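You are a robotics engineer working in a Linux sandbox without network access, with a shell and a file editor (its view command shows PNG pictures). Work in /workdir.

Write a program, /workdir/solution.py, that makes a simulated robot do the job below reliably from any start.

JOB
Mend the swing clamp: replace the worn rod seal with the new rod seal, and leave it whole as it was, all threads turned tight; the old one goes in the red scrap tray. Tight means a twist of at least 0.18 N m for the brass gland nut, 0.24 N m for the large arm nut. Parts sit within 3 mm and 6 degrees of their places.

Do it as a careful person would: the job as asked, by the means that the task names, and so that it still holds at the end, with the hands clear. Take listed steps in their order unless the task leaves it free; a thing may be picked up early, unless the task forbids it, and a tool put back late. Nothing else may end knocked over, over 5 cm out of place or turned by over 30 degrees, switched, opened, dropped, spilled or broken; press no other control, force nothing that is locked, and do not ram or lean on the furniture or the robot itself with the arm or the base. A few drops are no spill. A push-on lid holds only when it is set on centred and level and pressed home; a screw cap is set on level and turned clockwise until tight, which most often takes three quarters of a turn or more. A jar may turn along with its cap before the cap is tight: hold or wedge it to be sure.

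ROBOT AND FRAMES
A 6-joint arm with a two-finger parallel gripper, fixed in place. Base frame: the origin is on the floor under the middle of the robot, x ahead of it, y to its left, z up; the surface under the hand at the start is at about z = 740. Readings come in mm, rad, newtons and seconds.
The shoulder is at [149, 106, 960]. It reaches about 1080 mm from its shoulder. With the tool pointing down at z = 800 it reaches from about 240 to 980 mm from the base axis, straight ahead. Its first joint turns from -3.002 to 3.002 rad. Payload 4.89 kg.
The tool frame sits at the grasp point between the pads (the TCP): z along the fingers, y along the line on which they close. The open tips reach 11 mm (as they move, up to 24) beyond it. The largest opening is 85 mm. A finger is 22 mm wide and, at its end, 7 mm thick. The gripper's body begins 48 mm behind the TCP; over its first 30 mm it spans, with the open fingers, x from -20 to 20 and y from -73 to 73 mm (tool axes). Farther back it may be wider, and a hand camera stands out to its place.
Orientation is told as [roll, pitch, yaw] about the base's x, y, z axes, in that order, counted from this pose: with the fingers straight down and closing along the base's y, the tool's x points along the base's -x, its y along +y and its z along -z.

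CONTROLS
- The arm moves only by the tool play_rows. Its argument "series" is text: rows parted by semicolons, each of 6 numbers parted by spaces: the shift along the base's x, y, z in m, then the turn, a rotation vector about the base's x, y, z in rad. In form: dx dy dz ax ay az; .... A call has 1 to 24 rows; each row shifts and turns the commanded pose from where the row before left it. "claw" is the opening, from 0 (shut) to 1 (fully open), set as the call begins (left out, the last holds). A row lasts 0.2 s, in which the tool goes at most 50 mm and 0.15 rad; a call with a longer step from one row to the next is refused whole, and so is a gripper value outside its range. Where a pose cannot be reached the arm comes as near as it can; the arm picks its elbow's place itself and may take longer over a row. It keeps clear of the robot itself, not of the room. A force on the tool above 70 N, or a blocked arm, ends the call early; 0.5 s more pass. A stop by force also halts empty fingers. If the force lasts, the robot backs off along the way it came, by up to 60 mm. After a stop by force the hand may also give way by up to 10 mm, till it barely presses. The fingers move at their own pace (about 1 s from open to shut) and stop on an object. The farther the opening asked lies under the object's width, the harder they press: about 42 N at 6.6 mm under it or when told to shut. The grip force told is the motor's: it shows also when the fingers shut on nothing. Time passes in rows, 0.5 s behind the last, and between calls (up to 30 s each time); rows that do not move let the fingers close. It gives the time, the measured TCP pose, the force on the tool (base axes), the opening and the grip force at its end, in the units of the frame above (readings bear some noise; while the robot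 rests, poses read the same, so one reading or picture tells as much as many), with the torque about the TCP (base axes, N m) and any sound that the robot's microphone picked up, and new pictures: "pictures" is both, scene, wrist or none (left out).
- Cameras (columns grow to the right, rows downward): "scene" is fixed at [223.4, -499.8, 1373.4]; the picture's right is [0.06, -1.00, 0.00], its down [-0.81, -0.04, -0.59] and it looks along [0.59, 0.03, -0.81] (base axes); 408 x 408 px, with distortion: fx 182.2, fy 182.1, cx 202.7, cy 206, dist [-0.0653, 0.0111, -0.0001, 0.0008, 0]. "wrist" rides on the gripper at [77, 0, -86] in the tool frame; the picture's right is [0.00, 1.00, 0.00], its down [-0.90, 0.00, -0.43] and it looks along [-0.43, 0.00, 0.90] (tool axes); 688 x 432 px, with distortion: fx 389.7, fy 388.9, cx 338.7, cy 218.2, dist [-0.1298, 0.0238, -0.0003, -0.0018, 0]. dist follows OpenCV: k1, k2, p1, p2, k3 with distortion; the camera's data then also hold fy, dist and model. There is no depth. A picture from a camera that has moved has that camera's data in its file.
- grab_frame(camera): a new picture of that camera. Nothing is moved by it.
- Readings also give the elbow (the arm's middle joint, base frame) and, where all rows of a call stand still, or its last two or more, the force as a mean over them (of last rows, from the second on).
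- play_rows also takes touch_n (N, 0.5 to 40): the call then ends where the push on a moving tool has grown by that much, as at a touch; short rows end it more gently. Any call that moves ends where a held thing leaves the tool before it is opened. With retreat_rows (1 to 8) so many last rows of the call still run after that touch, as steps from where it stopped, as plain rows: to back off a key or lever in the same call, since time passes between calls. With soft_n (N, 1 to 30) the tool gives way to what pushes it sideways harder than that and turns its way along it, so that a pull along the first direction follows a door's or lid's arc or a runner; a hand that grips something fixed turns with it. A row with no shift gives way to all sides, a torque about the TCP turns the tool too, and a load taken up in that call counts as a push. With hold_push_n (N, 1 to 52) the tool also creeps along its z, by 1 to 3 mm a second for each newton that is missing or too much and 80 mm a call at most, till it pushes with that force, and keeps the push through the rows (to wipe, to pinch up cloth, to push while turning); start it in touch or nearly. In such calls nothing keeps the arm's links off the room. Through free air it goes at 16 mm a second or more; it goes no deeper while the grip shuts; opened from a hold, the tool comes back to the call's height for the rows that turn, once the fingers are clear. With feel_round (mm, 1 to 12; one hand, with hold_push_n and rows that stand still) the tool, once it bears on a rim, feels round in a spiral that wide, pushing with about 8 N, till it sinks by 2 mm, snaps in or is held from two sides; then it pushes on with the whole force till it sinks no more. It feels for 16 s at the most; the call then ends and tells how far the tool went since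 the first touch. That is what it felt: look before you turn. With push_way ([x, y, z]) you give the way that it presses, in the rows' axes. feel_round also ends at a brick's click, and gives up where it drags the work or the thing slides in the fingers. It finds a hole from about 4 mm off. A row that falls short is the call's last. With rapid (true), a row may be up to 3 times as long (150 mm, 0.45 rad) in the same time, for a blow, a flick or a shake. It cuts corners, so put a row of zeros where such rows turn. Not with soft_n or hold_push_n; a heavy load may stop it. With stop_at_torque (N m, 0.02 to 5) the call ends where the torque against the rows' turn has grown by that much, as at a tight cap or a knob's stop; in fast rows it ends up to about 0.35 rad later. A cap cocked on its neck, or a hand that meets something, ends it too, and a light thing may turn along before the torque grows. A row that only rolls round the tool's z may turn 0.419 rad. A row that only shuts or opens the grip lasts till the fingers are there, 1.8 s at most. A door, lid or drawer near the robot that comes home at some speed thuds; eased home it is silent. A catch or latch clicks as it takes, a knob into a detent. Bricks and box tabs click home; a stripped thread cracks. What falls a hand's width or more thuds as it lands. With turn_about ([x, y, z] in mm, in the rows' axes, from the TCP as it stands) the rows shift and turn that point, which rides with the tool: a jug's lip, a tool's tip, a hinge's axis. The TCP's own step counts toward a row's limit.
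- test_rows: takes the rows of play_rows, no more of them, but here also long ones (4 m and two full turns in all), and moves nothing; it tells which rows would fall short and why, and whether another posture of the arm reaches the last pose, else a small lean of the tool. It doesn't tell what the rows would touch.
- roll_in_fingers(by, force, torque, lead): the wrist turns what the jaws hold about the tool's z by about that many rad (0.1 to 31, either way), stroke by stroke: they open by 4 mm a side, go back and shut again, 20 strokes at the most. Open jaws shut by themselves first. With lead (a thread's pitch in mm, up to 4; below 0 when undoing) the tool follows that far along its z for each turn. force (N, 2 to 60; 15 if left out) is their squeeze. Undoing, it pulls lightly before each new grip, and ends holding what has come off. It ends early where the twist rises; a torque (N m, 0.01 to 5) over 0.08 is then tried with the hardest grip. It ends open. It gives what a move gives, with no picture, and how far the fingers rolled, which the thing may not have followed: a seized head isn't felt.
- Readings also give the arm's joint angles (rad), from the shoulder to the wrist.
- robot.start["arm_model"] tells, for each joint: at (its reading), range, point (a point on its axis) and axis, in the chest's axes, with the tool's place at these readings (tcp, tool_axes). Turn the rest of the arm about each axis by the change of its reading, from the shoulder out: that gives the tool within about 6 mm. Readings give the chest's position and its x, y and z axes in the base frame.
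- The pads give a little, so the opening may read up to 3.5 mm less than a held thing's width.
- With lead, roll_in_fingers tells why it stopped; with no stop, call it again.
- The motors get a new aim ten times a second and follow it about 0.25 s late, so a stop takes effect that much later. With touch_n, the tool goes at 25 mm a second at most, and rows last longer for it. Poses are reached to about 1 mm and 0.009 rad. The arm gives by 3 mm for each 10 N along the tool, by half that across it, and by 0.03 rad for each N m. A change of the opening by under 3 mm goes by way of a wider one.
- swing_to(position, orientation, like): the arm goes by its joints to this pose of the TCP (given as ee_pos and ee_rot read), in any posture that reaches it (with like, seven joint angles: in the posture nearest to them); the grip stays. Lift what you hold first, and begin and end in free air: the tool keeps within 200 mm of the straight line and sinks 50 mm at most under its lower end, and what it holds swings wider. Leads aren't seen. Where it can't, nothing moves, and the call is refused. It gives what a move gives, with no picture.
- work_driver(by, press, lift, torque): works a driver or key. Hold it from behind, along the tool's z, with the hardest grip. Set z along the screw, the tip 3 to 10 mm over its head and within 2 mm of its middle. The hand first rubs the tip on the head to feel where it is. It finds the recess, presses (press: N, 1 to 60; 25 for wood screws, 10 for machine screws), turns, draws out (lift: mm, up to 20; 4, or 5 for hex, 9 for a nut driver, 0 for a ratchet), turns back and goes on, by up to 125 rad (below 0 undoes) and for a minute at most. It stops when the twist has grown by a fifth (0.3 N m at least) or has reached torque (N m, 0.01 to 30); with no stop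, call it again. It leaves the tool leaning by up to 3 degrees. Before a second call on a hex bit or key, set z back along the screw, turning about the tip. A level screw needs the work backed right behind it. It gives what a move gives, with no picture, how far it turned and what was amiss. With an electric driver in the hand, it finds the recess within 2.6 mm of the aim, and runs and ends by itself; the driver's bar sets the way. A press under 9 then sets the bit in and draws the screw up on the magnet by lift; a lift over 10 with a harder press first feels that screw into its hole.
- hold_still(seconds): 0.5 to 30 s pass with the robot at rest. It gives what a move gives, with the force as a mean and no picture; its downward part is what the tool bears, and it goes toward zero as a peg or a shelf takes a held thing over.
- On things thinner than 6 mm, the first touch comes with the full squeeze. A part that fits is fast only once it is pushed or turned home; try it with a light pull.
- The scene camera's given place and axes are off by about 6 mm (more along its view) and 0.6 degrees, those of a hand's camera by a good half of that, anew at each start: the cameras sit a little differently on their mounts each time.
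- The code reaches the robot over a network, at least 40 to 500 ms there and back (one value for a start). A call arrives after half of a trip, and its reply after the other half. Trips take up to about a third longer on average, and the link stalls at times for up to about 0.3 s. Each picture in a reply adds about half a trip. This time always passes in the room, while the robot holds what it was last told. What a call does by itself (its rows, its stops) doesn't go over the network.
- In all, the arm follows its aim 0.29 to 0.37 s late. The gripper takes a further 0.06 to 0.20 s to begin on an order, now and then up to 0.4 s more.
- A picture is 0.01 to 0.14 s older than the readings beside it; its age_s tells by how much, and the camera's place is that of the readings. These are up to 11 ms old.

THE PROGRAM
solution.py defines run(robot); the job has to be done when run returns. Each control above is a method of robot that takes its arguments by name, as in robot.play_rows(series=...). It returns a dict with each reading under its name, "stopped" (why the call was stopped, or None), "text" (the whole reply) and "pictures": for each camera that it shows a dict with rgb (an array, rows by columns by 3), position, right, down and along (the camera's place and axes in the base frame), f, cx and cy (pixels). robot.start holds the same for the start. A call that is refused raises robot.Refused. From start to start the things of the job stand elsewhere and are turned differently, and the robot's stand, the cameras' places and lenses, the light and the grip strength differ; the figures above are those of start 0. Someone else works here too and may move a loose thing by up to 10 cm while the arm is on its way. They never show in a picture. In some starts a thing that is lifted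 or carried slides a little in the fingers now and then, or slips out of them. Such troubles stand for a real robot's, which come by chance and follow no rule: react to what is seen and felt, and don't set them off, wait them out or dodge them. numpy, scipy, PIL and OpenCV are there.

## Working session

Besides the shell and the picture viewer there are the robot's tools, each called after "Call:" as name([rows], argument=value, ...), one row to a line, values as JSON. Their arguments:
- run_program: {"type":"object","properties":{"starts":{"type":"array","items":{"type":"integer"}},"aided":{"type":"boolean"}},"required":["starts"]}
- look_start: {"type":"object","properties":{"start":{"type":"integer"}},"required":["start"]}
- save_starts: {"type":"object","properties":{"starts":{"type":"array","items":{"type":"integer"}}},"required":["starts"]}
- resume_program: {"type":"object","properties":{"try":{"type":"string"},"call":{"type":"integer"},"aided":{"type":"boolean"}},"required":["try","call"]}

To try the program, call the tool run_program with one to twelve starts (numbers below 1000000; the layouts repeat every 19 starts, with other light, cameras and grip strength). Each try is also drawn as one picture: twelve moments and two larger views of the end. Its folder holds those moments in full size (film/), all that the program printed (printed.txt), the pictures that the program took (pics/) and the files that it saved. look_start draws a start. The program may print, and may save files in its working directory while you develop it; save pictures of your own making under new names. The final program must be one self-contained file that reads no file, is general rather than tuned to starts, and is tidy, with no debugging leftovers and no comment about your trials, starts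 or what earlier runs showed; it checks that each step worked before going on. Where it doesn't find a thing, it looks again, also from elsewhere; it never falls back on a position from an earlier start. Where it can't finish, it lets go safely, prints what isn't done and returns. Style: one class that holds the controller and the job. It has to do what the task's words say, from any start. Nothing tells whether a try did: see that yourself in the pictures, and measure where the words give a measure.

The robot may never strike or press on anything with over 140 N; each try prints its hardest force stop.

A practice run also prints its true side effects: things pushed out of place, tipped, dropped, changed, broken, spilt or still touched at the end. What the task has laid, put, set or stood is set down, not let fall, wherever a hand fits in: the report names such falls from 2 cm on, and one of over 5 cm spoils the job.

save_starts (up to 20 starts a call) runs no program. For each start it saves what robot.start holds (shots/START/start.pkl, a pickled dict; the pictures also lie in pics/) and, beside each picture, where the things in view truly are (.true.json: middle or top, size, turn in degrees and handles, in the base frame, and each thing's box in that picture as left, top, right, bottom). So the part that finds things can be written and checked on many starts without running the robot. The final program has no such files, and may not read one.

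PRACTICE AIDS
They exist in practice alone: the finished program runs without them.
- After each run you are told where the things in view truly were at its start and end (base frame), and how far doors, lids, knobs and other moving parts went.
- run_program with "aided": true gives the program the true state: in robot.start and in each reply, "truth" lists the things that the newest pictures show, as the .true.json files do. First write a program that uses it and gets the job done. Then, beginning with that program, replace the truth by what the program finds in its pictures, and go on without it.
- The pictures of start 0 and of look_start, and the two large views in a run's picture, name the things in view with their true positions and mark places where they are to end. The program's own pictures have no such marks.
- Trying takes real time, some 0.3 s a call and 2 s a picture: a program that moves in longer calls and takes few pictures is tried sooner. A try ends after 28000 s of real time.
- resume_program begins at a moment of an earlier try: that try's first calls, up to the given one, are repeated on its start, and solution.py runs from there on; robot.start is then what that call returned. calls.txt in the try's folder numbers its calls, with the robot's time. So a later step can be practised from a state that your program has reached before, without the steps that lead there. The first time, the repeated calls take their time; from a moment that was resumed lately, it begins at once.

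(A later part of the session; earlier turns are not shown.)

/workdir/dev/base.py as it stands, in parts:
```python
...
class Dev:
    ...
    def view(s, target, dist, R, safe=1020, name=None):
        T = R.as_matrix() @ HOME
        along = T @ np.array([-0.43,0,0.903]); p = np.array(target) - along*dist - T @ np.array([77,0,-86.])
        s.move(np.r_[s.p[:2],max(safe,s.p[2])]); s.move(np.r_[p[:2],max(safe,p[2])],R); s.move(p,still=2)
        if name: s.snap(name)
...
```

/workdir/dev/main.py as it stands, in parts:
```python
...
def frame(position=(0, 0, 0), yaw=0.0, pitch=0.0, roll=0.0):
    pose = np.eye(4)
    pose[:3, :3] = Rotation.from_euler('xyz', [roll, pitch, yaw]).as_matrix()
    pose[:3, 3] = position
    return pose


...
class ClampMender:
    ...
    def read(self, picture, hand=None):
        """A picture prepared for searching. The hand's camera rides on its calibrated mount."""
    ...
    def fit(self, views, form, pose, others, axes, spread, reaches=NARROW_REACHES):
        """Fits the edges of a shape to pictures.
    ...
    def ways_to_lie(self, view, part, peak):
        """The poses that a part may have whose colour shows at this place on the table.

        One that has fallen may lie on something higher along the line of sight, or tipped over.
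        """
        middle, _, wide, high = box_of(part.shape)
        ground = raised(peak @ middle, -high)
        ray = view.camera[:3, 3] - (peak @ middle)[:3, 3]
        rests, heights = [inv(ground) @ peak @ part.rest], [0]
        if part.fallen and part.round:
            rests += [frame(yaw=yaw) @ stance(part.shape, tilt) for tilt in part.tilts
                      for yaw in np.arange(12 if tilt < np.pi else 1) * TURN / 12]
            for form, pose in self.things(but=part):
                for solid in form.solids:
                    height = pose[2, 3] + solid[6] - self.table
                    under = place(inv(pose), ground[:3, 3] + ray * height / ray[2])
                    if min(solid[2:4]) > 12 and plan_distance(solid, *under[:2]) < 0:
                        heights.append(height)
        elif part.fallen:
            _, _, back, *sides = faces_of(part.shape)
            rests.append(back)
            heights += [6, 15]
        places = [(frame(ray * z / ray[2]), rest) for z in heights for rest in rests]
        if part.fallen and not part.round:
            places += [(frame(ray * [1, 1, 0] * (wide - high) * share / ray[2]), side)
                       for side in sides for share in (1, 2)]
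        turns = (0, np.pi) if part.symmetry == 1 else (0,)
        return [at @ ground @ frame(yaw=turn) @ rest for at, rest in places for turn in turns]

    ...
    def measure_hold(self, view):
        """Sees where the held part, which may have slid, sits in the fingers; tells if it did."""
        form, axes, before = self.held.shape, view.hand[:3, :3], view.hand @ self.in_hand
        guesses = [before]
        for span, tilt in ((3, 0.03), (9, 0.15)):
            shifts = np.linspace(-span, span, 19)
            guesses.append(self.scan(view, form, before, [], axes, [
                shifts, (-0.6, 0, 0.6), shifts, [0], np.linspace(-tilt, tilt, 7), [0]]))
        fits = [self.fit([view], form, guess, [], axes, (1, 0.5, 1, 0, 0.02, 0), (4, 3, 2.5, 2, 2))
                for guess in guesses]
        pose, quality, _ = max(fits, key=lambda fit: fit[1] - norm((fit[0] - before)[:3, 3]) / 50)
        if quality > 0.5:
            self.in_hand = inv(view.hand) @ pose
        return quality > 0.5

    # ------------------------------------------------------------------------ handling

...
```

```bash
cd /workdir && sed -n 900,1380p dev/main.py
```

```text
    # ------------------------------------------------------------------------ handling

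    def hand_balls(self, opening):
        """Centres and radii of balls that make up the hand, its wrist and its camera."""
        tip, gap = -self.fingertip(opening), opening / 2
        balls = [(0, 0, 80, 40), (0, 0, 135, 45), (0, 0, 190, 50), (0, 0, 250, 100)]
        balls += [(-77, y, 92, 28) for y in (-30, 0, 30)]
        for side in (-1, 1):
            balls += [(x, side * (gap + 4), tip + z, 4.5) for x in (-7, 0, 7) for z in (4, 12)]
            balls += [(0, side * (gap + 9), tip + 28, 13), (0, side * (gap + 17), 25, 18),
                      (0, side * (gap / 2 + 32), 48, 22), (0, side * (gap / 2 + 35), 66, 24)]
        return np.array(balls)[:, :3], np.array(balls)[:, 3]

    def distance_to_things(self, points, but):
        return np.min([solid_distance(solid, place(inv(pose), points))
                       for form, pose in self.things(but) for solid in form.solids], axis=0)

    def clearance(self, hands, part):
        """For each hand pose, its gap to the nearest thing and how much it overhangs clutter."""
        centres, radii = self.hand_balls(part.opening)
        centres = place(np.array(hands), centres)
        gap = (self.distance_to_things(centres, part) - radii).min(axis=1)
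        overhang = np.clip(radii - self.depth_in(self.free, centres), 0, None) * (
            centres[..., 2] - radii < self.table + 140)
        return gap, overhang.sum(axis=1)

    def seat_hold(self, part):
        """The hand pose, in the part's frame, with which the arm can work at its seat."""
        swing = part.stroke / 2 if part.lead else 0.0
        for hold in part.holds:
            hand = self.clamp @ part.seat @ hold
            if part is self.arm_nut:
                hand[:3, :3] = hold[:3, :3]
            if self.can_turn_to(hand, swing) and self.can_reach(raised(hand, part.hover)):
                return inv(self.clamp @ part.seat) @ hand
        raise RuntimeError(f'the seat of the {part.name} is out of reach')

    @classmethod
    def makeshift_holds(cls, part, pose):
        """Holds that serve to turn a part up or to take it to a roomier place, best first."""
        middle, long, wide, high = box_of(part.shape)
        if part.round:
            middle = middle @ frame(pitch=-tilt_of(pose))
            back = frame((0, 0, cls.fingertip(2 * wide) - 2))
            lean = -PITCH_RANGE[0]
            return [middle @ frame(yaw=yaw, pitch=pitch) @ back for yaw, pitch in (
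                (np.pi, -lean), (0, lean), (np.pi, 0), (0, 0), (np.pi, lean), (0, -lean))]
        roll, pitch, _ = angles(pose @ middle)
        quarters = round(roll / QUARTER) if abs(pitch) < 1 else 0
        if quarters % 2:
            wide, high = high, wide
        grips = [(along, 0, tips) for tips in (3, 11.5) for along in (0, 0.35, -0.35, 0.7, -0.7)]
        if tilt_of(pose) > TIPPED:
            grips[:0] = [(lean / 3, lean, 3 + 11 * abs(np.sin(lean))) for lean in PITCH_RANGE[::-1]]
        holds = [middle @ frame(roll=-quarters * QUARTER) @ frame(yaw=yaw)
                 @ frame((along * long, 0, max(tips - high, high - 20)), pitch=lean)
                 @ frame((0, 0, cls.fingertip(2 * wide)))
                 for along, lean, tips in grips for yaw in (0, np.pi)]
        return [hold for hold in holds if tilt_of(pose @ hold) < STEEPEST]

    def holds_for(self, part, pose):
        """The holds for a loose part that lies like this, best first."""
        holds = self.makeshift_holds(part, pose)
        return [self.seat_hold(part), *holds] if tilt_of(pose) < TIPPED else holds

    def choose_grip(self, part):
        """The pose that a loose part is taken to have, and the hold for picking it up."""
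        yaws = np.arange(part.symmetry if abs(part.pose[2, 2]) > 0.9 else 1) * TURN / part.symmetry
        options = [(part.pose @ frame(yaw=yaw), hold)
                   for hold in self.holds_for(part, part.pose) for yaw in yaws]
        hands = np.array([pose @ hold for pose, hold in options])
        _, overhang = self.clearance(hands, part)
        gap = np.min([self.clearance(raised(hands, z), part)[0] for z in range(0, 140, 10)], axis=0)
        cost = 0.03 * overhang - np.minimum(gap, 15) - 4 * np.minimum(gap, 5)
        cost += [abs(angles(hand)[2]) for hand in hands]
        rank, turn = np.divmod(np.arange(len(options)), len(yaws))
        cost += 15 * np.sqrt(rank) + 30 * turn * (not part.round)
        for hand in self.blocked:
            cost += 50 * (norm(((hands - hand) @ self.mount)[:, :3, 3], axis=1) < 30)
        for index in np.argsort(cost):
            if gap[index] > 0 and self.can_reach(raised(hands[index], 45)):
                return options[index]
        raise RuntimeError(f'there is no room to grip the {part.name}')

    def grasp(self, part):
        """Grips a part that has just been seen, after a close look, and lifts it."""
        pose, hold = self.choose_grip(part)
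        self.blocked.append(pose @ hold)
        self.travel(raised(pose @ hold, 45), opening=part.opening + 6, wary=part.fallen)
        quality, pose = self.match_lying([self.look()], part, pose, 4)
        if quality < 0.45:
            raise RuntimeError(f'the {part.name} is no longer where it was seen')
        part.pose, hand = pose, pose @ hold
        self.travel(raised(hand, 25), wary=part.fallen)
        if self.feel_to(hand) > 3.5:
            raise RuntimeError(f'the fingers met something above the {part.name}')
        thickness = part.shape.solids[0][6]
        self.grip(part, (thickness - 3.5, thickness + 2.5) if abs(hold[2, 1]) > 0.5 else None)
        self.blocked.clear()
        self.take(part)
        self.lift(15)
        self.draw_out(part)

    def draw_out(self, part):
        """Takes the held part sideways from under the clamp, until the way up is free."""
        points = place(self.hand @ self.in_hand, part.shape.edges[:, :3])
        column = np.vstack([points + (0, 0, z) for z in range(0, 150, 10)])
        away = (self.hand - self.clamp)[:3, 3] * [1, 1, 0]
        shifts = np.outer(range(0, 65, 5), away / norm(away))
        gaps = [min(4, self.distance_to_things(column + shift, part).min()) for shift in shifts]
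        if np.argmax(gaps):
            self.feel_to(frame(shifts[np.argmax(gaps)]) @ self.aim, 8)

    def pick_up(self, part):
        """Finds a loose part and lifts it, with new grips until it is held as its seat asks."""
        for _ in range(5):
            self.locate(part)
            self.grasp(part)
            error = difference(inv(self.in_hand), self.seat_hold(part))
            if norm(error[:3]) < 8 and norm(error[3:]) < 0.3:
                part.fallen = False
                return
            self.park()
        raise RuntimeError(f'the {part.name} cannot be brought upright')

    def ways_to_set_down(self, part):
        """How the held part can rest on the table, each with the hold for taking it up again.

        It is turned up as far as its hold allows. A flat part that lay the wrong way up is
        stood on its end, to be taken from another side.
        """
        if part.round:
            lean = np.arctan2(self.in_hand[0, 2], self.in_hand[2, 2])
            pitch = np.clip(-lean, *PITCH_RANGE)
            rest = frame(pitch=pitch) @ self.in_hand
            rest[:3, 3] = stance(part.shape, pitch + lean)[:3, 3]
            yaws = (-QUARTER, QUARTER) if pitch > 0.2 else (-QUARTER, 0, QUARTER)
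            return [(frame(yaw=yaw) @ rest, inv(self.in_hand)) for yaw in yaws]
        faces = [frame((-part.shape.solids[0][0], 0, 0)) @ part.rest, *faces_of(part.shape)]
        face = next(face for face in faces if tilt_of(face @ inv(self.in_hand)) < STEEPEST)
        rests = [frame(yaw=yaw - angles(face @ inv(self.in_hand))[2]) @ face
                 for yaw in (-QUARTER, QUARTER)]
        return [(rest, next(hold for hold in self.holds_for(part, rest)
                            if self.can_turn_to(rest @ hold))) for rest in rests]

    def choose_place(self, part):
        """A pose for the held part on bare table, away from its edge, with room for the hand."""
        ways, ticks = self.ways_to_set_down(part), np.arange(-300, 301, 12)
        poses = np.array([frame(self.clamp[:3, 3] + (x, y, 0)) @ rest
                          for x, y in product(ticks, ticks) for rest, _ in ways])
        x, _, half_x, half_y, _, _, top = part.shape.solids[0]
        outline = np.vstack([border(x, 0, half_x, half_y, 0, top / 2, 12)[:, :3], [x, 0, top / 2]])
        points = place(poses, outline)
        margin = np.minimum(self.depth_in(self.free, points),
                            self.distance_to_things(points, part)).min(axis=1)
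        inland = self.depth_in(self.table_top(), points).min(axis=1)
        hands = poses @ inv(self.in_hand)
        later = poses @ np.array([hold for _, hold in ways] * len(ticks) ** 2)
        gaps, overhangs = zip(self.clearance(hands, part), self.clearance(later, part))
        gap, offsets = np.minimum(*gaps), poses[:, :3, 3] - self.clamp[:3, 3]
        cost = (0.3 * norm(offsets, axis=1) + 0.4 * offsets @ self.outward(self.clamp)
                + 0.15 * np.maximum(*overhangs) - 4 * np.minimum(margin, 40)
                - 4 * np.minimum(gap, 28) - 20 * hands[:, 1, 1]
                - 2 * np.minimum(inland, 165 if part.round else 140))
        stretch, reach = norm(self.from_shoulder(hands), axis=1), np.inf
        for index in np.argsort(cost):
            if margin[index] > 20 and gap[index] > 10 and stretch[index] < reach:
                if all(self.can_reach(raised(hand[index], 120)) for hand in (hands, later)):
                    return poses[index]
                reach = stretch[index] - 10
        raise RuntimeError(f'there is no free place for the {part.name}')

    def set_down(self, pose, swung_round=False):
        """Lowers the held part until it stands at this pose, and lets go of it.

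        One that may have swung round in the fingers is let go where it first touches.
        """
        hand = pose @ inv(self.in_hand)
        self.held.fallen |= swung_round
        self.travel(raised(hand, 105 if swung_round else 35), wary=self.held.fallen)
        if self.feel_to(raised(hand, -12), 3.0, 3.0) > 24 and not swung_round:
            raise RuntimeError(f'something is in the way of the {self.held.name}')
        self.release()
        self.lift(30)

    def park(self):
        """Sets the held part down on the table, after a look that the place is still free."""
        pose = self.choose_place(self.held)
        for _ in range(3):
            hand = pose @ inv(self.in_hand)
            self.travel(self.overhead(hand)[0])
            measured = self.measure_hold(self.look())
            seen, pose = pose, self.choose_place(self.held)
            if norm(pose[:3, 3] - seen[:3, 3]) < 40:
                break
        self.set_down(pose, not measured)

    def slide_home(self, part):
        """Lowers the held part over the rod until it sits, feeling round where it catches."""
        seat = self.clamp @ part.seat
        hand = seat @ inv(self.in_hand)
        self.travel(raised(hand, part.hover - 4))
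        for _ in range(4):
            self.feel_to(raised(self.aim, hand[2, 3] - 4 - self.aim[2, 3]))
            if self.hand[2, 3] - hand[2, 3] < 3:
                askew = difference(hand, self.hand)[5]
                self.move(swung(self.aim, seat[:3, 3], (0, 0, askew)), rest=2)
                return
            self.follow([self.aim] * 3, hold_push_n=5, feel_round=3, push_way=[0, 0, -1])
        raise RuntimeError(f'the {part.name} does not go down to its seat')

    # ------------------------------------------------------------------------ threads

    def stroke_start(self, nut, hold, height, way):
        """The hand pose at which a stroke begins; way is 1 for undoing and -1 for doing up."""
        return raised(self.clamp @ nut.seat @ frame(yaw=-way * nut.stroke / 2) @ hold, height)

    def swing_back(self, nut, start):
        """Opens the fingers around a nut and turns the hand to the start of the next stroke."""
        back = frame(start[:3, 3], angles(self.aim)[2])
        self.follow([back] * 4 + between(back, start, 1, 0.395), opening=nut.opening)

    def turn_nut(self, nut, poses, **options):
        """Closes the fingers on a nut and makes a stroke. Tells whether it ran to its end."""
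        ran = self.follow([self.aim] * 4 + poses, opening=0, **options)
        if not nut.width[0] <= self.width <= nut.width[1]:
            raise RuntimeError(f'the fingers lost the {nut.name}')
        return ran

    def unscrew(self, nut, hold, height):
        """Undoes a nut stroke by stroke, until a light pull draws it off."""
        axis = (self.clamp @ nut.seat)[:3, 3]
        self.grip(nut)
        for _ in range(int(2 * THREAD_TURNS * TURN / nut.stroke)):
            height = min(height + nut.lead * nut.stroke / TURN, THREAD_TURNS * nut.lead - 1)
            nearly_off = height > THREAD_TURNS * nut.lead - 2.5
            turn = self.spin(axis, nut.stroke, nut.lead, 0.395)
            tug = [raised(turn[-1], 4)] * (4 if nearly_off else 0)
            self.turn_nut(nut, turn + tug)
            if nearly_off and self.pull < 3.5 and self.move(raised(self.aim, 8), 2, touch_n=6):
                nut.pose = self.hand @ frame((0, 0, -hold[2, 3]), -angles(hold)[2])
                return
            self.swing_back(nut, self.stroke_start(nut, hold, height, 1))
        raise RuntimeError(f'the {nut.name} does not come off')

    def start_thread(self, nut):
        """Sets the held nut on its thread and turns it until it withstands a pull."""
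        seat = self.clamp @ nut.seat
        axis, entry = seat[:3, 3], THREAD_TURNS * nut.lead
        yaw = angles(self.aim @ self.in_hand)[2]
        hand = frame(axis + (0, 0, entry), yaw) @ inv(self.in_hand)
        self.travel(raised(hand, 9))
        for attempt in range(3):
            if self.feel_to(raised(hand, -5), 2.5, 1.5) < 1:
                raise RuntimeError(f'the {nut.name} missed its thread')
            if attempt:
                self.follow([self.aim] * 3, hold_push_n=4, feel_round=3, push_way=[0, 0, -1])
            turn = [raised(pose, -2.5) for pose in self.spin(axis, -QUARTER, nut.lead)]
            self.follow([raised(self.aim, -2.5)] * 3 + turn, stop_at_torque=0.15)
            down = self.hand[2, 3]
            self.follow([raised(self.aim, 7)] * 4)
            if self.pull > 4 and self.hand[2, 3] - down < 2:
                self.follow([raised(self.aim, -4.5)] * 2)
                return entry - nut.lead / 4
            self.move(raised(self.aim, 4))
            self.move(raised(hand, 9), rest=2)
        raise RuntimeError(f'the {nut.name} does not take its thread')

    def screw_down(self, nut, hold, height):
        """Runs a nut down its thread, stroke by stroke, and tightens it. Returns the twist."""
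        axis, twist, margin = (self.clamp @ nut.seat)[:3, 3], 0.0, 1.35
        for _ in range(int(2 * THREAD_TURNS * TURN / nut.stroke)):
            self.swing_back(nut, self.stroke_start(nut, hold, height, -1))
            height = max(0.0, height - nut.lead * nut.stroke / TURN)
            turn = self.spin(axis, -nut.stroke, nut.lead, 0.395 if height > 0.9 else 0.13)
            if twist > SNUG:
                self.grip(nut)
                margin = max(1.05, margin - 0.1)
            elif self.turn_nut(nut, turn, stop_at_torque=SNUG):
                continue
            twist = self.tighten(nut, axis, angles(turn[-1])[2])
            if twist > margin * nut.twist:
                self.follow([self.aim], opening=nut.opening)
                return twist
        raise RuntimeError(f'the {nut.name} does not come tight')

    def tighten(self, nut, axis, last_yaw):
        """Turns on in small steps until the twist is well over what is asked, and returns it.

        It ends sooner at the end of the stroke, or where the jaws ride up the nut's corners.
        """
        twist, narrowest = 0.0, self.width
        while (angles(self.aim)[2] > last_yaw and twist < 1.45 * nut.twist
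               and self.width < narrowest + 1.0):
            self.follow(self.spin(axis, -0.04) * 2)
            readings = [self.state['moment'][2]]
            while len(readings) < 5 and np.mean(readings) > nut.twist:
                self.follow([self.aim])
                readings.append(self.state['moment'][2])
            twist, narrowest = max(twist, np.mean(readings)), min(narrowest, self.width)
        return twist

    # ------------------------------------------------------------------------ the job

    def inspect_seat(self, part, hand):
        """Hovers over the seat of a part that may be on it. Returns how high it sits, or None."""
        if part.pose is None or norm((part.pose - self.clamp @ part.seat)[:2, 3]) > 40:
            return None
        self.travel(raised(hand, part.hover), opening=part.opening)
        return self.height_on_seat(part, self.look())

    def sits(self, part):
        """Whether a part that has just been seen on the clamp is down on its seat, and square."""
        error = difference(part.pose, self.clamp @ part.seat)
        return error[2] < 2.5 and abs(error[5]) < 0.08

    def take_off(self, part):
        """Takes a part off the clamp. Returns False if it is not on the clamp."""
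        hold = self.seat_hold(part)
        hand = self.stroke_start(part, hold, 0, 1) if part.lead else self.clamp @ part.seat @ hold
        height = self.inspect_seat(part, hand)
        if height is None:
            return False
        height = max(0.0, height)
        askew = part.fallen and not part.round
        if askew:
            self.travel(raised(part.pose @ hold, part.hover - height))
        if self.feel_to(part.pose @ hold if askew else raised(hand, height)) > 2.5:
            raise RuntimeError(f'the fingers met something above the {part.name}')
        if part.lead:
            self.unscrew(part, hold, height)
        else:
            self.grip(part)
        self.take(part)
        self.lift(hand[2, 3] + part.hover - self.aim[2, 3])
        return True

    def remove(self, part):
        if not self.take_off(part):
            self.pick_up(part)
        self.park()

    def look_in_tray(self):
        """Finds the tray again and tells whether the worn seal lies in it."""
        for _ in range(2):
            centre = self.tray[:3, 3]
            view = self.look_at(centre, 300, angles(self.tray)[2])
            if not self.spot_tray(view, centre, 150):
                if not any(self.spot_tray(wide, centre, 400) for wide in self.survey()):
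                    break
            elif norm(self.tray[:3, 3] - centre) < 30:
                floor = list(product(np.arange(-40, 41, 2), np.arange(-54, 55, 2), [12]))
                pixels = self.project(view, place(self.tray, floor))
                taken = self.sample(view.clear - view.colours['red'], pixels)
                return taken.sum() * 4 > 350
        raise RuntimeError('the scrap tray was not found')

    def scrap(self, seal):
        if not self.take_off(seal):
            if self.look_in_tray():
                return
            self.pick_up(seal)
        for _ in range(3):
            centre = self.tray[:3, 3]
            poses = [self.tray @ frame((0, 0, TRAY_FLOOR), yaw - angles(inv(self.in_hand))[2])
                     for yaw in (-QUARTER, QUARTER)]
            hands = [pose @ inv(self.in_hand) for pose in poses]
            order = np.argsort([hand[:3, 2] @ self.outward(hand) for hand in hands])
            best = next((index for index in order if self.can_reach(hands[index])), None)
            if best is None:
                raise RuntimeError('the scrap tray is out of reach')
            self.travel(self.within_reach(frame(centre + (0, 0, TRANSIT + 20),
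                                                angles(hands[best])[2])))
            if not self.spot_tray(self.look(), centre, 150):
                raise RuntimeError('the scrap tray is no longer where it was seen')
            if norm(self.tray[:3, 3] - centre) < 10:
                break
        self.set_down(poses[best])
        if not self.look_in_tray():
            raise RuntimeError(f'the {seal.name} is not in the tray')

    def install(self, part):
        """Puts a part on the clamp, tightens it if it is a nut, and checks that it sits."""
        hold = self.seat_hold(part)
        seat = self.clamp @ part.seat
        hand = self.stroke_start(part, hold, 0, -1) if part.lead else seat @ hold
        height = self.inspect_seat(part, hand)
        if height is None or not self.sits(part):
            if not self.take_off(part):
                self.pick_up(part)
            self.travel(raised(hand, part.hover))
            if not self.measure_hold(self.look()):
                raise RuntimeError(f'the {part.name} sits badly in the fingers')
            if part.lead:
                height = self.start_thread(part)
            else:
                self.slide_home(part)
            self.release()
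        elif part.lead:
            self.feel_to(hand)
        if part.lead:
            twist = self.screw_down(part, hold, max(0.0, height))
            print(f'The {part.name} is tightened to {twist:.2f} N m.')
        self.lift(hand[2, 3] + part.hover - self.aim[2, 3])
        if self.height_on_seat(part, self.look()) is None or not self.sits(part):
            raise RuntimeError(f'the {part.name} does not sit in its place')

    def recover(self):
        """Gets the hand free and empty after a setback."""
        self.aim = self.hand
        if not self.held and self.state['grasp_force'] > 5:
            self.follow([self.aim], opening=self.width + 12)
        top = self.overhead(self.aim)
        if top and not self.move(top[0], 5, touch_n=15):
            raise RuntimeError('the hand cannot be drawn up')
        if self.held:
            self.park()

    def persist(self, step, *arguments):
        """Does a step, and after a setback does it again from what is then to be seen."""
        for attempt in range(ATTEMPTS):
            try:
                if attempt:
                    self.recover()
                return step(*arguments)
            except self.setbacks as setback:
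                print(f'Setback: {setback}.')
        raise RuntimeError(f'{ATTEMPTS} attempts failed')

    def find_loose_things(self):
        seal = tray = False
        for count, view in enumerate(self.survey(), 1):
            tray = tray or self.spot_tray(view, self.clamp[:3, 3], 420)
            seal = seal or self.spot([view], self.new_seal, self.clamp[:3, 3], 420)
            if count >= 3 and tray and seal:
                return
        raise RuntimeError('the new rod seal or the scrap tray was not found')

    def stand_clear(self):
        """Sets down what is still held and takes the hand up and away from the work."""
        try:
            self.recover()
        except self.setbacks:
            if self.held:
                self.feel_to(raised(self.aim, self.table - self.aim[2, 3]), 3.0)
                self.release()
                self.lift(30)
        if self.clamp is not None:
            back = self.clamp[:3, 3] - 150 * self.outward(self.clamp) + (0, 0, TRANSIT + 100)
            self.travel(self.within_reach(frame(back)), opening=85)

    def mend(self):
        steps = [('find the clamp', self.find_clamp),
                 ('find the new rod seal and the scrap tray', self.find_loose_things)]
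        steps += [(f'take off the {part.name}', self.remove, part) for part in self.stack[::-1]]
        steps += [('put the worn rod seal in the scrap tray', self.scrap, self.worn_seal)]
        steps += [(f'fit the {part.name}', self.install, part)
                  for part in (self.new_seal, *self.stack)]
        steps += [('see that the worn rod seal is still in the tray', self.scrap, self.worn_seal)]
        try:
            while steps:
                self.persist(*steps[0][1:])
                steps.pop(0)
            print('The clamp is mended.')
        except RuntimeError as reason:
            print(f'Stopped, as {reason}. Not done: {"; ".join(step[0] for step in steps)}.')
        try:
            self.stand_clear()
        except self.setbacks as reason:
            print(f'The hand is not clear of the work: {reason}.')


def run(robot):
    ClampMender(robot).mend()
```

```bash
cd /workdir && cat dev/wrap.py && cat dev/wrap_flip.py && cat dev/wrap_rare.py && ls runs
```

```text
# ======================= development wrapper =======================
import pickle, traceback, time, warnings
warnings.filterwarnings('ignore',message='Gimbal')
np.set_printoptions(precision=2,suppress=True,linewidth=200)
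class Logged(ClampMender):
    n=0; step=''; calls=0
    def log(s,*a):
        with open('log.txt','a') as f: print('%6.0f'%s.state['time_s'],*a,file=f)
    def follow(s,poses,opening=None,**o):
        try: r=super().follow(poses,opening,**o)
        finally:
            st=s.state; s.calls+=1
            with open('moves.txt','a') as f: print('%6.0f'%st['time_s'],len(poses),opening,{k:v for k,v in o.items()},'aim',s.aim[:3,3],angles(s.aim),'err',difference(s.hand,s.aim)*[1,1,1,1e3,1e3,1e3],'F',st.get('mean force',st['wrist_force']),'M',st['moment'],'w',st['grip_width'],'g',st['grasp_force'],(st['stopped'] or '')[:60],st.get('sound',''),file=f)
            if st.get('sound'): s.log('SOUND',st['sound'])
            if 'feel_round' in o: s.log('feel',st.get('the tool went since the first touch'),st['stopped'])
        return r
    def look(s):
        v=super().look(); pic=s.state['pictures']['wrist']; s.n+=1; v.n=s.n; v.rgb=pic['rgb']; v.truth=s.state.get('truth')
        d={'pic':{k:x for k,x in pic.items() if k!='rgb'},'png':cv2.imencode('.png',pic['rgb'])[1],'ee_pos':s.state['ee_pos'],'ee_rot':s.state['ee_rot'],'w':s.width,'truth':v.truth,'mount':s.mount,'clamp':s.clamp,'tray':s.tray,'held':s.held and s.held.name,'in_hand':s.in_hand,'poses':[p.pose for p in s.parts],'step':s.step}
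        pickle.dump(d,open('v%03d.pkl'%s.n,'wb')); return v
    def fit(s,views,form,*a,**k):
        r=super().fit(views,form,*a,**k); v=views[-1]
        name=next((n for n in ('SEAL','PLATE','ARM','GLAND_NUT','ARM_NUT') if globals()[n] is form),'whole'); e=''
        if v.truth and name!='whole':
            c=place(r[0],{'SEAL':(0,0,9),'PLATE':(0,0,9),'ARM':(-35,0,4.5),'GLAND_NUT':(0,0,9),'ARM_NUT':(0,0,10)}[name])
            t=min([t for t in v.truth if 'centre' in t],key=lambda t:norm(c-t['centre']),default=None)
            if t: e='%s err %s yaw %s tilt %s'%(t['name'][:9],c-t['centre'],t['yaw'],t['tilt'])
        who=[f.name for f in traceback.extract_stack()[:-1] if f.name[0]!='<'][-1]
        s.log('  fit v%d'%v.n,who,name,'q%.2f'%r[1],r[0][:3,3],np.degrees(angles(r[0])),e)
        with open('fits.pkl','ab') as f: pickle.dump((v.n,who,name,r[0],r[1]),f)
        return r
    def colour_share(s,view,colour,*a):
        r=super().colour_share(view,colour,*a); s.log('      share',colour,'%.2f'%r); return r
    def measure_hold(s,v):
        a=s.in_hand; r=super().measure_hold(v); s.log('  slid',s.held.name,r,difference(s.in_hand,a)*[1,1,1,57.3,57.3,57.3]); return r
    def persist(s,step,*a):
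        s.step=step.__name__+' '+(a[0].name if a else ''); s.log('STEP',s.step,'calls',s.calls); return super().persist(step,*a)
    def recover(s):
        s.log('RECOVER'); return super().recover()
def run(robot):
    m=Logged(robot); pickle.dump({k:v for k,v in robot.start.items()},open('start.pkl','wb'))
    import builtins; p=builtins.print
    def pr(*a,**k):
        if 'file' not in k: m.log('PRINT',*a)
        p(*a,**k)
    globals()['print']=pr
    m.mend()


class Flipper(Logged):
    """Lays a flat part on its back or side on purpose, to test that it is turned up again."""
    def spot(s,views,part,*a):
        r=super().spot(views,part,*a); s.log('  SPOT v%d'%views[0].n,part.name,r,None if not r else ((part.pose@box_of(part.shape)[0])[:3,3],part.pose[:3,2]),[(t['centre'],t['yaw'],t['tilt']) for t in views[0].truth or [] if t['name']==part.name]); return r
    def choose_grip(s,part):
        r=super().choose_grip(part); h=r[0]@r[1]; s.log('  GRIP',part.name,h[:3,3],angles(h)); return r
    def choose_place(s,part):
        r=super().choose_place(part); h=r@inv(s.in_hand); s.log('  PLACE',part.name,r[:3,3],r[:3,2],'hand',angles(h)); return r
    def regain(s,part):
        try: s.persist(s.pick_up,part); return True
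        except RuntimeError as e:
            s.log('FAILED',e); return False
    def forced(s,part,quarters,faces):
        middle,long,wide,high=box_of(part.shape)
        if quarters%2: wide,high=high,wide
        holds=[middle@frame(roll=-quarters*QUARTER)@frame(yaw=yaw)@frame((lean/3*long,0,max(3+11*abs(np.sin(lean))-high,high-20)),pitch=lean)@frame((0,0,s.fingertip(2*wide))) for lean in PITCH_RANGE[::-1] for yaw in (0,np.pi)]
        s.holds_for=lambda p,pose:[h for h in holds if tilt_of(pose@h)<STEEPEST]
        part.fallen=True; s.locate(part)
        try: s.grasp(part)
        finally: del s.holds_for
        face=next(f for f in faces if tilt_of(f@inv(s.in_hand))<STEEPEST)
        keep=part.rest; part.rest=frame((part.shape.solids[0][0],0,0))@face
        try: s.park()
        finally: part.rest=keep
    def lay(s,part,quarters):
        s.log('LAY',part.name,quarters); faces=faces_of(part.shape)
        s.park(); s.forced(part,0,faces[:2]); s.forced(part,quarters,faces[2:])
        part.pose=frame(part.pose[:3,3]+(10,10,150),1.0)
        s.log('LAID'); return s.regain(part)
    def askew(s,part,turn):
        """part is held over its seat: lays it on the rod turned"""
        s.log('ASKEW',part.name,turn)
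        hand=s.clamp@part.seat@frame(yaw=turn)@inv(s.in_hand)
        s.travel(raised(hand,part.hover-4)); s.feel_to(raised(hand,10),3.0); s.release(); s.lift(20)
        part.pose=raised(s.clamp@part.seat,50); part.fallen=True
        s.persist(s.remove,part); s.log('REMOVED')
    def against(s,part,pose):
        s.log('AGAINST',part.name)
        hold=s.makeshift_holds(part,part.pose)[16:18]
        s.holds_for=lambda p,pose:hold
        part.fallen=False; s.locate(part)
        try: s.grasp(part)
        finally: del s.holds_for
        options=[pose,pose@frame(yaw=np.pi)]
        pose=options[np.argmax(s.clearance([p@inv(s.in_hand) for p in options],part)[0])]
        s.set_down(pose); s.log('LAID'); return s.regain(part)
    def mend(s):
        s.persist(s.find_clamp); s.persist(s.find_loose_things)
        s.persist(s.remove,s.arm_nut); s.take_off(s.arm); part=s.arm
        if s.clamp[1,3]<-250:
            s.park()
            for nut in s.gland_nuts[::-1]: s.persist(s.remove,nut)
            s.take_off(s.plate); part=s.plate
        try:
            s.askew(part,0.15 if s.clamp[0,3]>800 else -0.4)
            if part is s.plate: s.against(part,s.clamp@frame((-123,28,0)))
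            else: s.regain(part)
        except RuntimeError as e:
            s.log('test failed',e); s.recover(); s.regain(part)
        for q in (2,1 if s.clamp[0,3]>800 else -1):
            try:
                if not s.lay(part,q): break
            except RuntimeError as e:
                s.log('LAY failed',e); s.recover()
                if not s.regain(part): break
        s.stand_clear()
ATTEMPTS=3
Logged=Flipper


class Rare(Flipper):
    def draw_out(s,part):
        a=s.aim[:3,3]
        if s.clamp[0,3]>800 or s.clamp[1,3]<-250: super().draw_out(part)
        s.log('DRAWN',s.aim[:3,3]-a)
    def mend(s):
        s.persist(s.find_clamp); s.persist(s.find_loose_things)
        s.persist(s.remove,s.arm_nut)
        part=s.arm; s.take_off(part); s.park(); s.locate(part)
        hold=s.seat_hold(part)@frame((14,0,0))
        s.holds_for=lambda p,pose:[hold]
        s.grasp(part); del s.holds_for
        # slide the pad end under the flange
        pose=s.clamp@frame((-14,-125,1.5),-QUARTER,0.23); hand=pose@inv(s.in_hand)
        out=frame(s.clamp[:3,:3]@[0,-40,0])
        s.travel(raised(out@hand,12)); s.feel_to(raised(hand,12),5); s.feel_to(raised(hand,-6),3); s.release(); s.lift(30)
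        s.log('UNDER'); part.fallen=True
        try: s.persist(s.install,part); s.log('INSTALLED')
        except RuntimeError as e: s.log('test failed',e)
        s.stand_clear()
ATTEMPTS=4
Logged=Rare
002_start1
003_start0
004_start0
005_start0
006_start0
007_start0
008_start0
009_start0
010_start0
011_start0
012_start0
013_start0
014_start0
015_start0
016_start0
017_start0
018_start1
018_start10
018_start11
018_start12
018_start2
018_start3
018_start4
018_start5
018_start6
018_start7
018_start8
018_start9
019_start9
020_start0
021_start0
021_start1
021_start2
021_start5
022_start3
022_start4
022_start6
022_start7
022_start8
022_start9
023_start3
023_start4
024_start3
024_start4
025_start3
025_start4
026_start3
026_start4
027_start10
027_start11
027_start6
027_start7
027_start8
027_start9
028_start12
028_start13
028_start14
028_start15
028_start16
028_start17
028_start18
028_start20
029_start20
030_start20
031_start11
031_start17
031_start3
031_start4
032_start11
032_start17
032_start3
032_start4
033_start10
033_start14
033_start20
033_start8
034_start101
034_start102
034_start103
034_start104
034_start105
034_start106
034_start107
034_start108
034_start109
034_start110
034_start111
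034_start112
035_start11
035_start17
036_start10
036_start14
036_start3
036_start8
037_start104
037_start106
037_start111
037_start113
037_start114
037_start115
037_start116
037_start117
037_start118
037_start119
037_start120
037_start121
038_start120
039_start120
040_start120
041_start122
041_start123
041_start124
041_start125
041_start126
041_start127
041_start128
041_start129
041_start130
041_start131
041_start132
041_start133
042_start11
042_start14
042_start3
042_start8
043_start11
043_start14
043_start3
043_start8
```

```bash
cd /workdir && cp dev/main.py dev/main_v10.py && python3 - <<'EOF'
p='dev/main.py'; s=open(p).read()
old="""        pose, quality, _ = max(fits, key=lambda fit: fit[1] - norm((fit[0] - before)[:3, 3]) / 50)
        if quality > 0.5:
            self.in_hand = inv(view.hand) @ pose
        return quality > 0.5
"""
new="""        pose, quality, _ = max(fits, key=lambda fit: fit[1] - norm((fit[0] - before)[:3, 3]) / 50)
        sure = quality > (0.5 if norm((pose - before)[:3, 3]) < 6 else 0.65)
        if sure:
            self.in_hand = inv(view.hand) @ pose
        return sure
"""
assert old in s; s=s.replace(old,new)
old="""            places += [(frame(ray * [1, 1, 0] * (wide - high) * share / ray[2]), side)
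                       for side in sides for share in (1, 2)]
"""
new="""            places += [(frame(ray * (z + np.array([1, 1, 0]) * (wide - high) * share) / ray[2]),
                        side) for side in sides for share in (1, 2) for z in (0, 10)]
"""
assert old in s; s=s.replace(old,new)
open(p,'w').write(s)
EOF
awk 'length>100' dev/main.py; python3 -m pyflakes dev/main.py 2>&1 | head; cat dev/main.py dev/wrap.py > solution.py; python3 -c "import ast;ast.parse(open('solution.py').read())"
```

```text
python3.13: No module named pyflakes
```

Call:
run_program(starts=[134,135,136,137,138,139,140,141,142,143,144,145], aided=true)

```text
start 134: the program ran to its end; ended at 1194 s after 759 calls; force stops 0; side effects: cl scrap was pushed out of place; picture: runs/044_start134/film.png
truly, at the start (base frame, mm): new rod seal middle [609.0, -425.0, 749.0], turned 53.0 degrees; gland plate middle [790.0, -320.0, 815.0], turned -90.0 degrees; clamp arm middle [755.0, -320.0, 871.0], turned -90.0 degrees; brass gland nut middle [790.0, -274.0, 833.0], turned -90.0 degrees; brass gland nut middle [790.0, -366.0, 833.0], turned -90.0 degrees; large arm nut middle [790.0, -320.0, 893.0], turned -90.0 degrees; scrap top [810.0, -80.0, 744.0], turned -90.0 degrees
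truly, at the end (base frame, mm): new rod seal middle [609.0, -425.0, 749.0], turned 53.0 degrees; gland plate middle [623.0, -187.0, 749.0], turned 90.0 degrees; clamp arm middle [695.0, -488.0, 748.0], turned 0.0 degrees; brass gland nut middle [766.0, -476.0, 749.0], turned -23.0 degrees; brass gland nut middle [694.0, -93.0, 749.0], turned -23.0 degrees; large arm nut middle [706.0, -176.0, 750.0], turned 157.0 degrees; scrap top [921.0, 13.0, 744.0], turned -30.0 degrees
Setback: the brass gland nut slipped out of the fingers.
Setback: the worn rod seal slipped out of the fingers.
Setback: something is in the way of the worn rod seal.
Setback: the scrap tray is out of reach.
Setback: the worn rod seal is not in the tray.
Setback: the scrap tray is out of reach.
Setback: the worn rod seal is not in the tray.
Setback: the scrap tray is out of reach.
Setback: the worn rod seal is not in the tray.
Stopped, as 8 attempts failed. Not done: put the worn rod seal in the scrap tray; fit the new rod seal; fit the gland plate; fit the brass gland nut; fit the brass gland nut; fit the clamp arm; fit the large arm nut; see that the worn rod seal is still in the tray.

start 135: the program ran to its end; ended at 1415 s after 742 calls; force stops 0; side effects: none; picture: runs/044_start135/film.png
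truly, at the start (base frame, mm): new rod seal middle [716.0, -309.0, 749.0], turned 76.0 degrees; gland plate middle [890.0, -270.0, 815.0], turned -90.0 degrees; clamp arm middle [855.0, -270.0, 871.0], turned -90.0 degrees; brass gland nut middle [890.0, -224.0, 833.0], turned -90.0 degrees; brass gland nut middle [890.0, -316.0, 833.0], turned -90.0 degrees; large arm nut middle [890.0, -270.0, 893.0], turned -90.0 degrees; scrap top [910.0, -30.0, 744.0], turned -90.0 degrees
truly, at the end (base frame, mm): gland plate middle [890.0, -270.0, 815.0], turned -90.0 degrees; clamp arm middle [855.0, -269.0, 871.0], turned -91.0 degrees; brass gland nut middle [890.0, -224.0, 833.0], turned 151.0 degrees; brass gland nut middle [890.0, -316.0, 833.0], turned -33.0 degrees; large arm nut middle [890.0, -270.0, 893.0], turned -109.0 degrees; worn rod seal middle [913.0, -30.0, 753.0], turned -90.0 degrees; scrap top [910.0, -30.0, 744.0], turned -90.0 degrees; red scrap tray middle [910.0, -30.0, 755.0], turned -90.0 degrees
The brass gland nut is tightened to 0.26 N m.
The brass gland nut is tightened to 0.30 N m.
The large arm nut is tightened to 0.40 N m.
The clamp is mended.

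start 136: the program ran to its end; ended at 1432 s after 705 calls; force stops 0; side effects: none; picture: runs/044_start136/film.png
truly, at the start (base frame, mm): new rod seal middle [765.0, -367.0, 749.0], turned 164.0 degrees; gland plate middle [840.0, -170.0, 815.0], turned -90.0 degrees; clamp arm middle [805.0, -170.0, 871.0], turned -90.0 degrees; brass gland nut middle [840.0, -216.0, 833.0], turned -90.0 degrees; large arm nut middle [840.0, -170.0, 893.0], turned -90.0 degrees; scrap top [860.0, 70.0, 744.0], turned -90.0 degrees
truly, at the end (base frame, mm): gland plate middle [840.0, -170.0, 815.0], turned -90.0 degrees; clamp arm middle [805.0, -169.0, 871.0], turned -92.0 degrees; brass gland nut middle [840.0, -124.0, 833.0], turned -140.0 degrees; brass gland nut middle [840.0, -216.0, 833.0], turned -96.0 degrees; large arm nut middle [840.0, -170.0, 893.0], turned -109.0 degrees; worn rod seal middle [857.0, 70.0, 753.0], turned 90.0 degrees; scrap top [860.0, 70.0, 744.0], turned -90.0 degrees; red scrap tray middle [860.0, 70.0, 755.0], turned -90.0 degrees; leaflet middle [1068.0, -145.0, 873.0], turned -86.0 degrees
The brass gland nut is tightened to 0.27 N m.
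The brass gland nut is tightened to 0.28 N m.
The large arm nut is tightened to 0.41 N m.
The clamp is mended.

start 137: the program ran to its end; ended at 741 s after 411 calls; force stops 0; side effects: none; picture: runs/044_start137/film.png
truly, at the start (base frame, mm): new rod seal middle [672.0, -392.0, 749.0], turned -174.0 degrees; gland plate middle [840.0, -220.0, 815.0], turned -90.0 degrees; clamp arm middle [805.0, -220.0, 871.0], turned -90.0 degrees; brass gland nut middle [840.0, -174.0, 833.0], turned -90.0 degrees; brass gland nut middle [840.0, -266.0, 833.0], turned -90.0 degrees; large arm nut middle [840.0, -220.0, 893.0], turned -90.0 degrees; scrap top [860.0, 20.0, 744.0], turned -90.0 degrees
truly, at the end (base frame, mm): new rod seal middle [840.0, -220.0, 809.0], turned 169.0 degrees; gland plate middle [924.0, -223.0, 749.0], turned -88.0 degrees; clamp arm middle [770.0, -386.0, 748.0], turned 0.0 degrees; brass gland nut middle [840.0, -376.0, 749.0], turned -40.0 degrees; brass gland nut middle [744.0, 8.0, 749.0], turned -35.0 degrees; large arm nut middle [756.0, -76.0, 750.0], turned 158.0 degrees; worn rod seal middle [861.0, 20.0, 753.0], turned 89.0 degrees; scrap top [860.0, 20.0, 744.0], turned -90.0 degrees; red scrap tray middle [860.0, 20.0, 755.0], turned -90.0 degrees
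Setback: the worn rod seal slipped out of the fingers.
Setback: the gland plate is no longer where it was seen.
Setback: there is no room to grip the gland plate.
Setback: there is no room to grip the gland plate.
Setback: there is no room to grip the gland plate.
Setback: there is no room to grip the gland plate.
Setback: there is no room to grip the gland plate.
Setback: there is no room to grip the gland plate.
Setback: there is no room to grip the gland plate.
Stopped, as 8 attempts failed. Not done: fit the gland plate; fit the brass gland nut; fit the brass gland nut; fit the clamp arm; fit the large arm nut; see that the worn rod seal is still in the tray.

start 138: the program ran to its end; ended at 1473 s after 714 calls; force stops 0; side effects: none; picture: runs/044_start138/film.png
truly, at the start (base frame, mm): new rod seal middle [720.0, -410.0, 749.0], turned -91.0 degrees; gland plate middle [890.0, -320.0, 815.0], turned -90.0 degrees; clamp arm middle [855.0, -320.0, 871.0], turned -90.0 degrees; brass gland nut middle [890.0, -274.0, 833.0], turned -90.0 degrees; brass gland nut middle [890.0, -366.0, 833.0], turned -90.0 degrees; large arm nut middle [890.0, -320.0, 893.0], turned -90.0 degrees; scrap top [910.0, -80.0, 744.0], turned -90.0 degrees
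truly, at the end (base frame, mm): gland plate middle [890.0, -321.0, 815.0], turned -91.0 degrees; clamp arm middle [855.0, -320.0, 871.0], turned -91.0 degrees; brass gland nut middle [890.0, -274.0, 833.0], turned -162.0 degrees; brass gland nut middle [890.0, -366.0, 833.0], turned -91.0 degrees; large arm nut middle [890.0, -320.0, 893.0], turned -108.0 degrees; worn rod seal middle [911.0, -77.0, 753.0], turned -90.0 degrees; scrap top [910.0, -80.0, 744.0], turned -90.0 degrees; red scrap tray middle [910.0, -80.0, 755.0], turned -90.0 degrees
The brass gland nut is tightened to 0.28 N m.
The brass gland nut is tightened to 0.27 N m.
The large arm nut is tightened to 0.37 N m.
The clamp is mended.

start 139: the program ran to its end; ended at 1625 s after 744 calls; force stops 0; side effects: none; picture: runs/044_start139/film.png
truly, at the start (base frame, mm): new rod seal middle [652.0, -372.0, 749.0], turned -148.0 degrees; gland plate middle [690.0, -220.0, 815.0], turned -90.0 degrees; clamp arm middle [655.0, -220.0, 871.0], turned -90.0 degrees; brass gland nut middle [690.0, -174.0, 833.0], turned -90.0 degrees; brass gland nut middle [690.0, -266.0, 833.0], turned -90.0 degrees; large arm nut middle [690.0, -220.0, 893.0], turned -90.0 degrees; scrap top [710.0, 20.0, 744.0], turned -90.0 degrees
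truly, at the end (base frame, mm): gland plate middle [690.0, -220.0, 815.0], turned -90.0 degrees; clamp arm middle [655.0, -219.0, 871.0], turned -91.0 degrees; brass gland nut middle [690.0, -174.0, 833.0], turned -140.0 degrees; brass gland nut middle [690.0, -266.0, 833.0], turned -112.0 degrees; large arm nut middle [690.0, -220.0, 893.0], turned -109.0 degrees; worn rod seal middle [710.0, 19.0, 753.0], turned 101.0 degrees; scrap top [710.0, 20.0, 744.0], turned -90.0 degrees; red scrap tray middle [710.0, 20.0, 755.0], turned -90.0 degrees
The brass gland nut is tightened to 0.28 N m.
Setback: the brass gland nut is no longer where it was seen.
The brass gland nut is tightened to 0.28 N m.
The large arm nut is tightened to 0.35 N m.
The clamp is mended.

start 140: the program ran to its end; ended at 1613 s after 713 calls; force stops 0; side effects: none; picture: runs/044_start140/film.png
truly, at the start (base frame, mm): new rod seal middle [700.0, -295.0, 749.0], turned -24.0 degrees; gland plate middle [740.0, -170.0, 815.0], turned -90.0 degrees; clamp arm middle [705.0, -170.0, 871.0], turned -90.0 degrees; brass gland nut middle [740.0, -124.0, 833.0], turned -90.0 degrees; brass gland nut middle [740.0, -216.0, 833.0], turned -90.0 degrees; large arm nut middle [740.0, -170.0, 893.0], turned -90.0 degrees; scrap top [760.0, 70.0, 744.0], turned -90.0 degrees; red scrap tray middle [760.0, 70.0, 755.0], turned -90.0 degrees
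truly, at the end (base frame, mm): gland plate middle [740.0, -170.0, 815.0], turned -90.0 degrees; clamp arm middle [705.0, -169.0, 871.0], turned -91.0 degrees; brass gland nut middle [740.0, -124.0, 833.0], turned -140.0 degrees; brass gland nut middle [740.0, -216.0, 833.0], turned -96.0 degrees; large arm nut middle [740.0, -170.0, 893.0], turned -108.0 degrees; worn rod seal middle [758.0, 74.0, 753.0], turned 90.0 degrees; scrap top [760.0, 70.0, 744.0], turned -90.0 degrees; red scrap tray middle [760.0, 70.0, 755.0], turned -90.0 degrees; leaflet middle [949.0, -246.0, 873.0], turned -82.0 degrees
The brass gland nut is tightened to 0.28 N m.
Setback: the brass gland nut is no longer where it was seen.
The brass gland nut is tightened to 0.29 N m.
The large arm nut is tightened to 0.35 N m.
The clamp is mended.

start 141: the program ran to its end; ended at 1439 s after 782 calls; force stops 0; side effects: none; picture: runs/044_start141/film.png
truly, at the start (base frame, mm): new rod seal middle [629.0, -424.0, 749.0], turned 5.0 degrees; gland plate middle [690.0, -220.0, 815.0], turned -90.0 degrees; clamp arm middle [655.0, -220.0, 871.0], turned -90.0 degrees; brass gland nut middle [690.0, -174.0, 833.0], turned -90.0 degrees; brass gland nut middle [690.0, -266.0, 833.0], turned -90.0 degrees; large arm nut middle [690.0, -220.0, 893.0], turned -90.0 degrees; scrap top [710.0, 20.0, 744.0], turned -90.0 degrees; red scrap tray middle [710.0, 20.0, 755.0], turned -90.0 degrees
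truly, at the end (base frame, mm): gland plate middle [690.0, -220.0, 815.0], turned -90.0 degrees; clamp arm middle [655.0, -219.0, 871.0], turned -91.0 degrees; brass gland nut middle [690.0, -174.0, 833.0], turned -4.0 degrees; brass gland nut middle [690.0, -266.0, 833.0], turned -108.0 degrees; large arm nut middle [690.0, -220.0, 893.0], turned -110.0 degrees; worn rod seal middle [711.0, 18.0, 753.0], turned 11.0 degrees; scrap top [710.0, 20.0, 744.0], turned -90.0 degrees; red scrap tray middle [710.0, 20.0, 755.0], turned -90.0 degrees
Setback: the brass gland nut slipped out of the fingers.
Setback: the worn rod seal slipped out of the fingers.
Setback: the new rod seal is no longer where it was seen.
The brass gland nut is tightened to 0.28 N m.
The brass gland nut is tightened to 0.30 N m.
The large arm nut is tightened to 0.40 N m.
The clamp is mended.

start 142: the program ran to its end; ended at 1384 s after 693 calls; force stops 0; side effects: none; picture: runs/044_start142/film.png
truly, at the start (base frame, mm): new rod seal middle [801.0, -492.0, 749.0], turned 137.0 degrees; gland plate middle [840.0, -270.0, 815.0], turned -90.0 degrees; clamp arm middle [805.0, -270.0, 871.0], turned -90.0 degrees; scrap top [860.0, -30.0, 744.0], turned -90.0 degrees
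truly, at the end (base frame, mm): gland plate middle [840.0, -270.0, 815.0], turned -90.0 degrees; clamp arm middle [805.0, -269.0, 871.0], turned -91.0 degrees; brass gland nut middle [840.0, -224.0, 833.0], turned -94.0 degrees; brass gland nut middle [840.0, -316.0, 833.0], turned -113.0 degrees; large arm nut middle [840.0, -270.0, 893.0], turned -108.0 degrees; worn rod seal middle [862.0, -30.0, 753.0], turned -90.0 degrees; scrap top [860.0, -30.0, 744.0], turned -90.0 degrees; red scrap tray middle [860.0, -30.0, 755.0], turned -90.0 degrees
The brass gland nut is tightened to 0.30 N m.
The brass gland nut is tightened to 0.27 N m.
The large arm nut is tightened to 0.35 N m.
The clamp is mended.

start 143: the program ran to its end; ended at 1646 s after 737 calls; force stops 0; side effects: none; picture: runs/044_start143/film.png
truly, at the start (base frame, mm): new rod seal middle [638.0, -303.0, 749.0], turned 118.0 degrees; gland plate middle [840.0, -320.0, 815.0], turned -90.0 degrees; clamp arm middle [805.0, -320.0, 871.0], turned -90.0 degrees; brass gland nut middle [840.0, -274.0, 833.0], turned -90.0 degrees; brass gland nut middle [840.0, -366.0, 833.0], turned -90.0 degrees; large arm nut middle [840.0, -320.0, 893.0], turned -90.0 degrees; scrap top [860.0, -80.0, 744.0], turned -90.0 degrees
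truly, at the end (base frame, mm): gland plate middle [840.0, -320.0, 815.0], turned -90.0 degrees; clamp arm middle [805.0, -319.0, 871.0], turned -91.0 degrees; brass gland nut middle [840.0, -274.0, 833.0], turned 174.0 degrees; brass gland nut middle [840.0, -366.0, 833.0], turned -63.0 degrees; large arm nut middle [840.0, -320.0, 893.0], turned -110.0 degrees; worn rod seal middle [862.0, -78.0, 753.0], turned -90.0 degrees; scrap top [860.0, -80.0, 744.0], turned -90.0 degrees; red scrap tray middle [860.0, -80.0, 755.0], turned -90.0 degrees
The brass gland nut is tightened to 0.28 N m.
The brass gland nut is tightened to 0.26 N m.
The large arm nut is tightened to 0.39 N m.
The clamp is mended.

start 144: the program ran to its end; ended at 1447 s after 737 calls; force stops 0; side effects: none; picture: runs/044_start144/film.png
truly, at the start (base frame, mm): new rod seal middle [777.0, -310.0, 749.0], turned 63.0 degrees; gland plate middle [740.0, -170.0, 815.0], turned -90.0 degrees; clamp arm middle [705.0, -170.0, 871.0], turned -90.0 degrees; brass gland nut middle [740.0, -124.0, 833.0], turned -90.0 degrees; brass gland nut middle [740.0, -216.0, 833.0], turned -90.0 degrees; large arm nut middle [740.0, -170.0, 893.0], turned -90.0 degrees; scrap top [760.0, 70.0, 744.0], turned -90.0 degrees
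truly, at the end (base frame, mm): gland plate middle [740.0, -170.0, 815.0], turned -90.0 degrees; clamp arm middle [705.0, -170.0, 871.0], turned -91.0 degrees; brass gland nut middle [740.0, -124.0, 833.0], turned -71.0 degrees; brass gland nut middle [740.0, -216.0, 833.0], turned -118.0 degrees; large arm nut middle [740.0, -170.0, 893.0], turned -108.0 degrees; worn rod seal middle [762.0, 70.0, 753.0], turned 90.0 degrees; scrap top [760.0, 70.0, 744.0], turned -90.0 degrees; red scrap tray middle [760.0, 70.0, 755.0], turned -90.0 degrees
The brass gland nut is tightened to 0.30 N m.
The brass gland nut is tightened to 0.34 N m.
The large arm nut is tightened to 0.41 N m.
The clamp is mended.

start 145: the program ran to its end; ended at 1507 s after 759 calls; force stops 0; side effects: none; picture: runs/044_start145/film.png
truly, at the start (base frame, mm): new rod seal middle [656.0, -169.0, 749.0], turned 105.0 degrees; gland plate middle [840.0, -220.0, 815.0], turned -90.0 degrees; clamp arm middle [805.0, -220.0, 871.0], turned -90.0 degrees; brass gland nut middle [840.0, -266.0, 833.0], turned -90.0 degrees; scrap top [860.0, 20.0, 744.0], turned -90.0 degrees
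truly, at the end (base frame, mm): gland plate middle [840.0, -220.0, 815.0], turned -90.0 degrees; clamp arm middle [805.0, -219.0, 871.0], turned -91.0 degrees; brass gland nut middle [840.0, -174.0, 833.0], turned -117.0 degrees; brass gland nut middle [840.0, -266.0, 833.0], turned -118.0 degrees; large arm nut middle [840.0, -220.0, 893.0], turned -110.0 degrees; worn rod seal middle [862.0, 21.0, 753.0], turned 90.0 degrees; scrap top [860.0, 20.0, 744.0], turned -90.0 degrees; red scrap tray middle [860.0, 20.0, 755.0], turned -90.0 degrees; leaflet middle [1054.0, -345.0, 873.0], turned -88.0 degrees
The brass gland nut is tightened to 0.27 N m.
The brass gland nut is tightened to 0.28 N m.
The large arm nut is tightened to 0.42 N m.
The clamp is mended.
```

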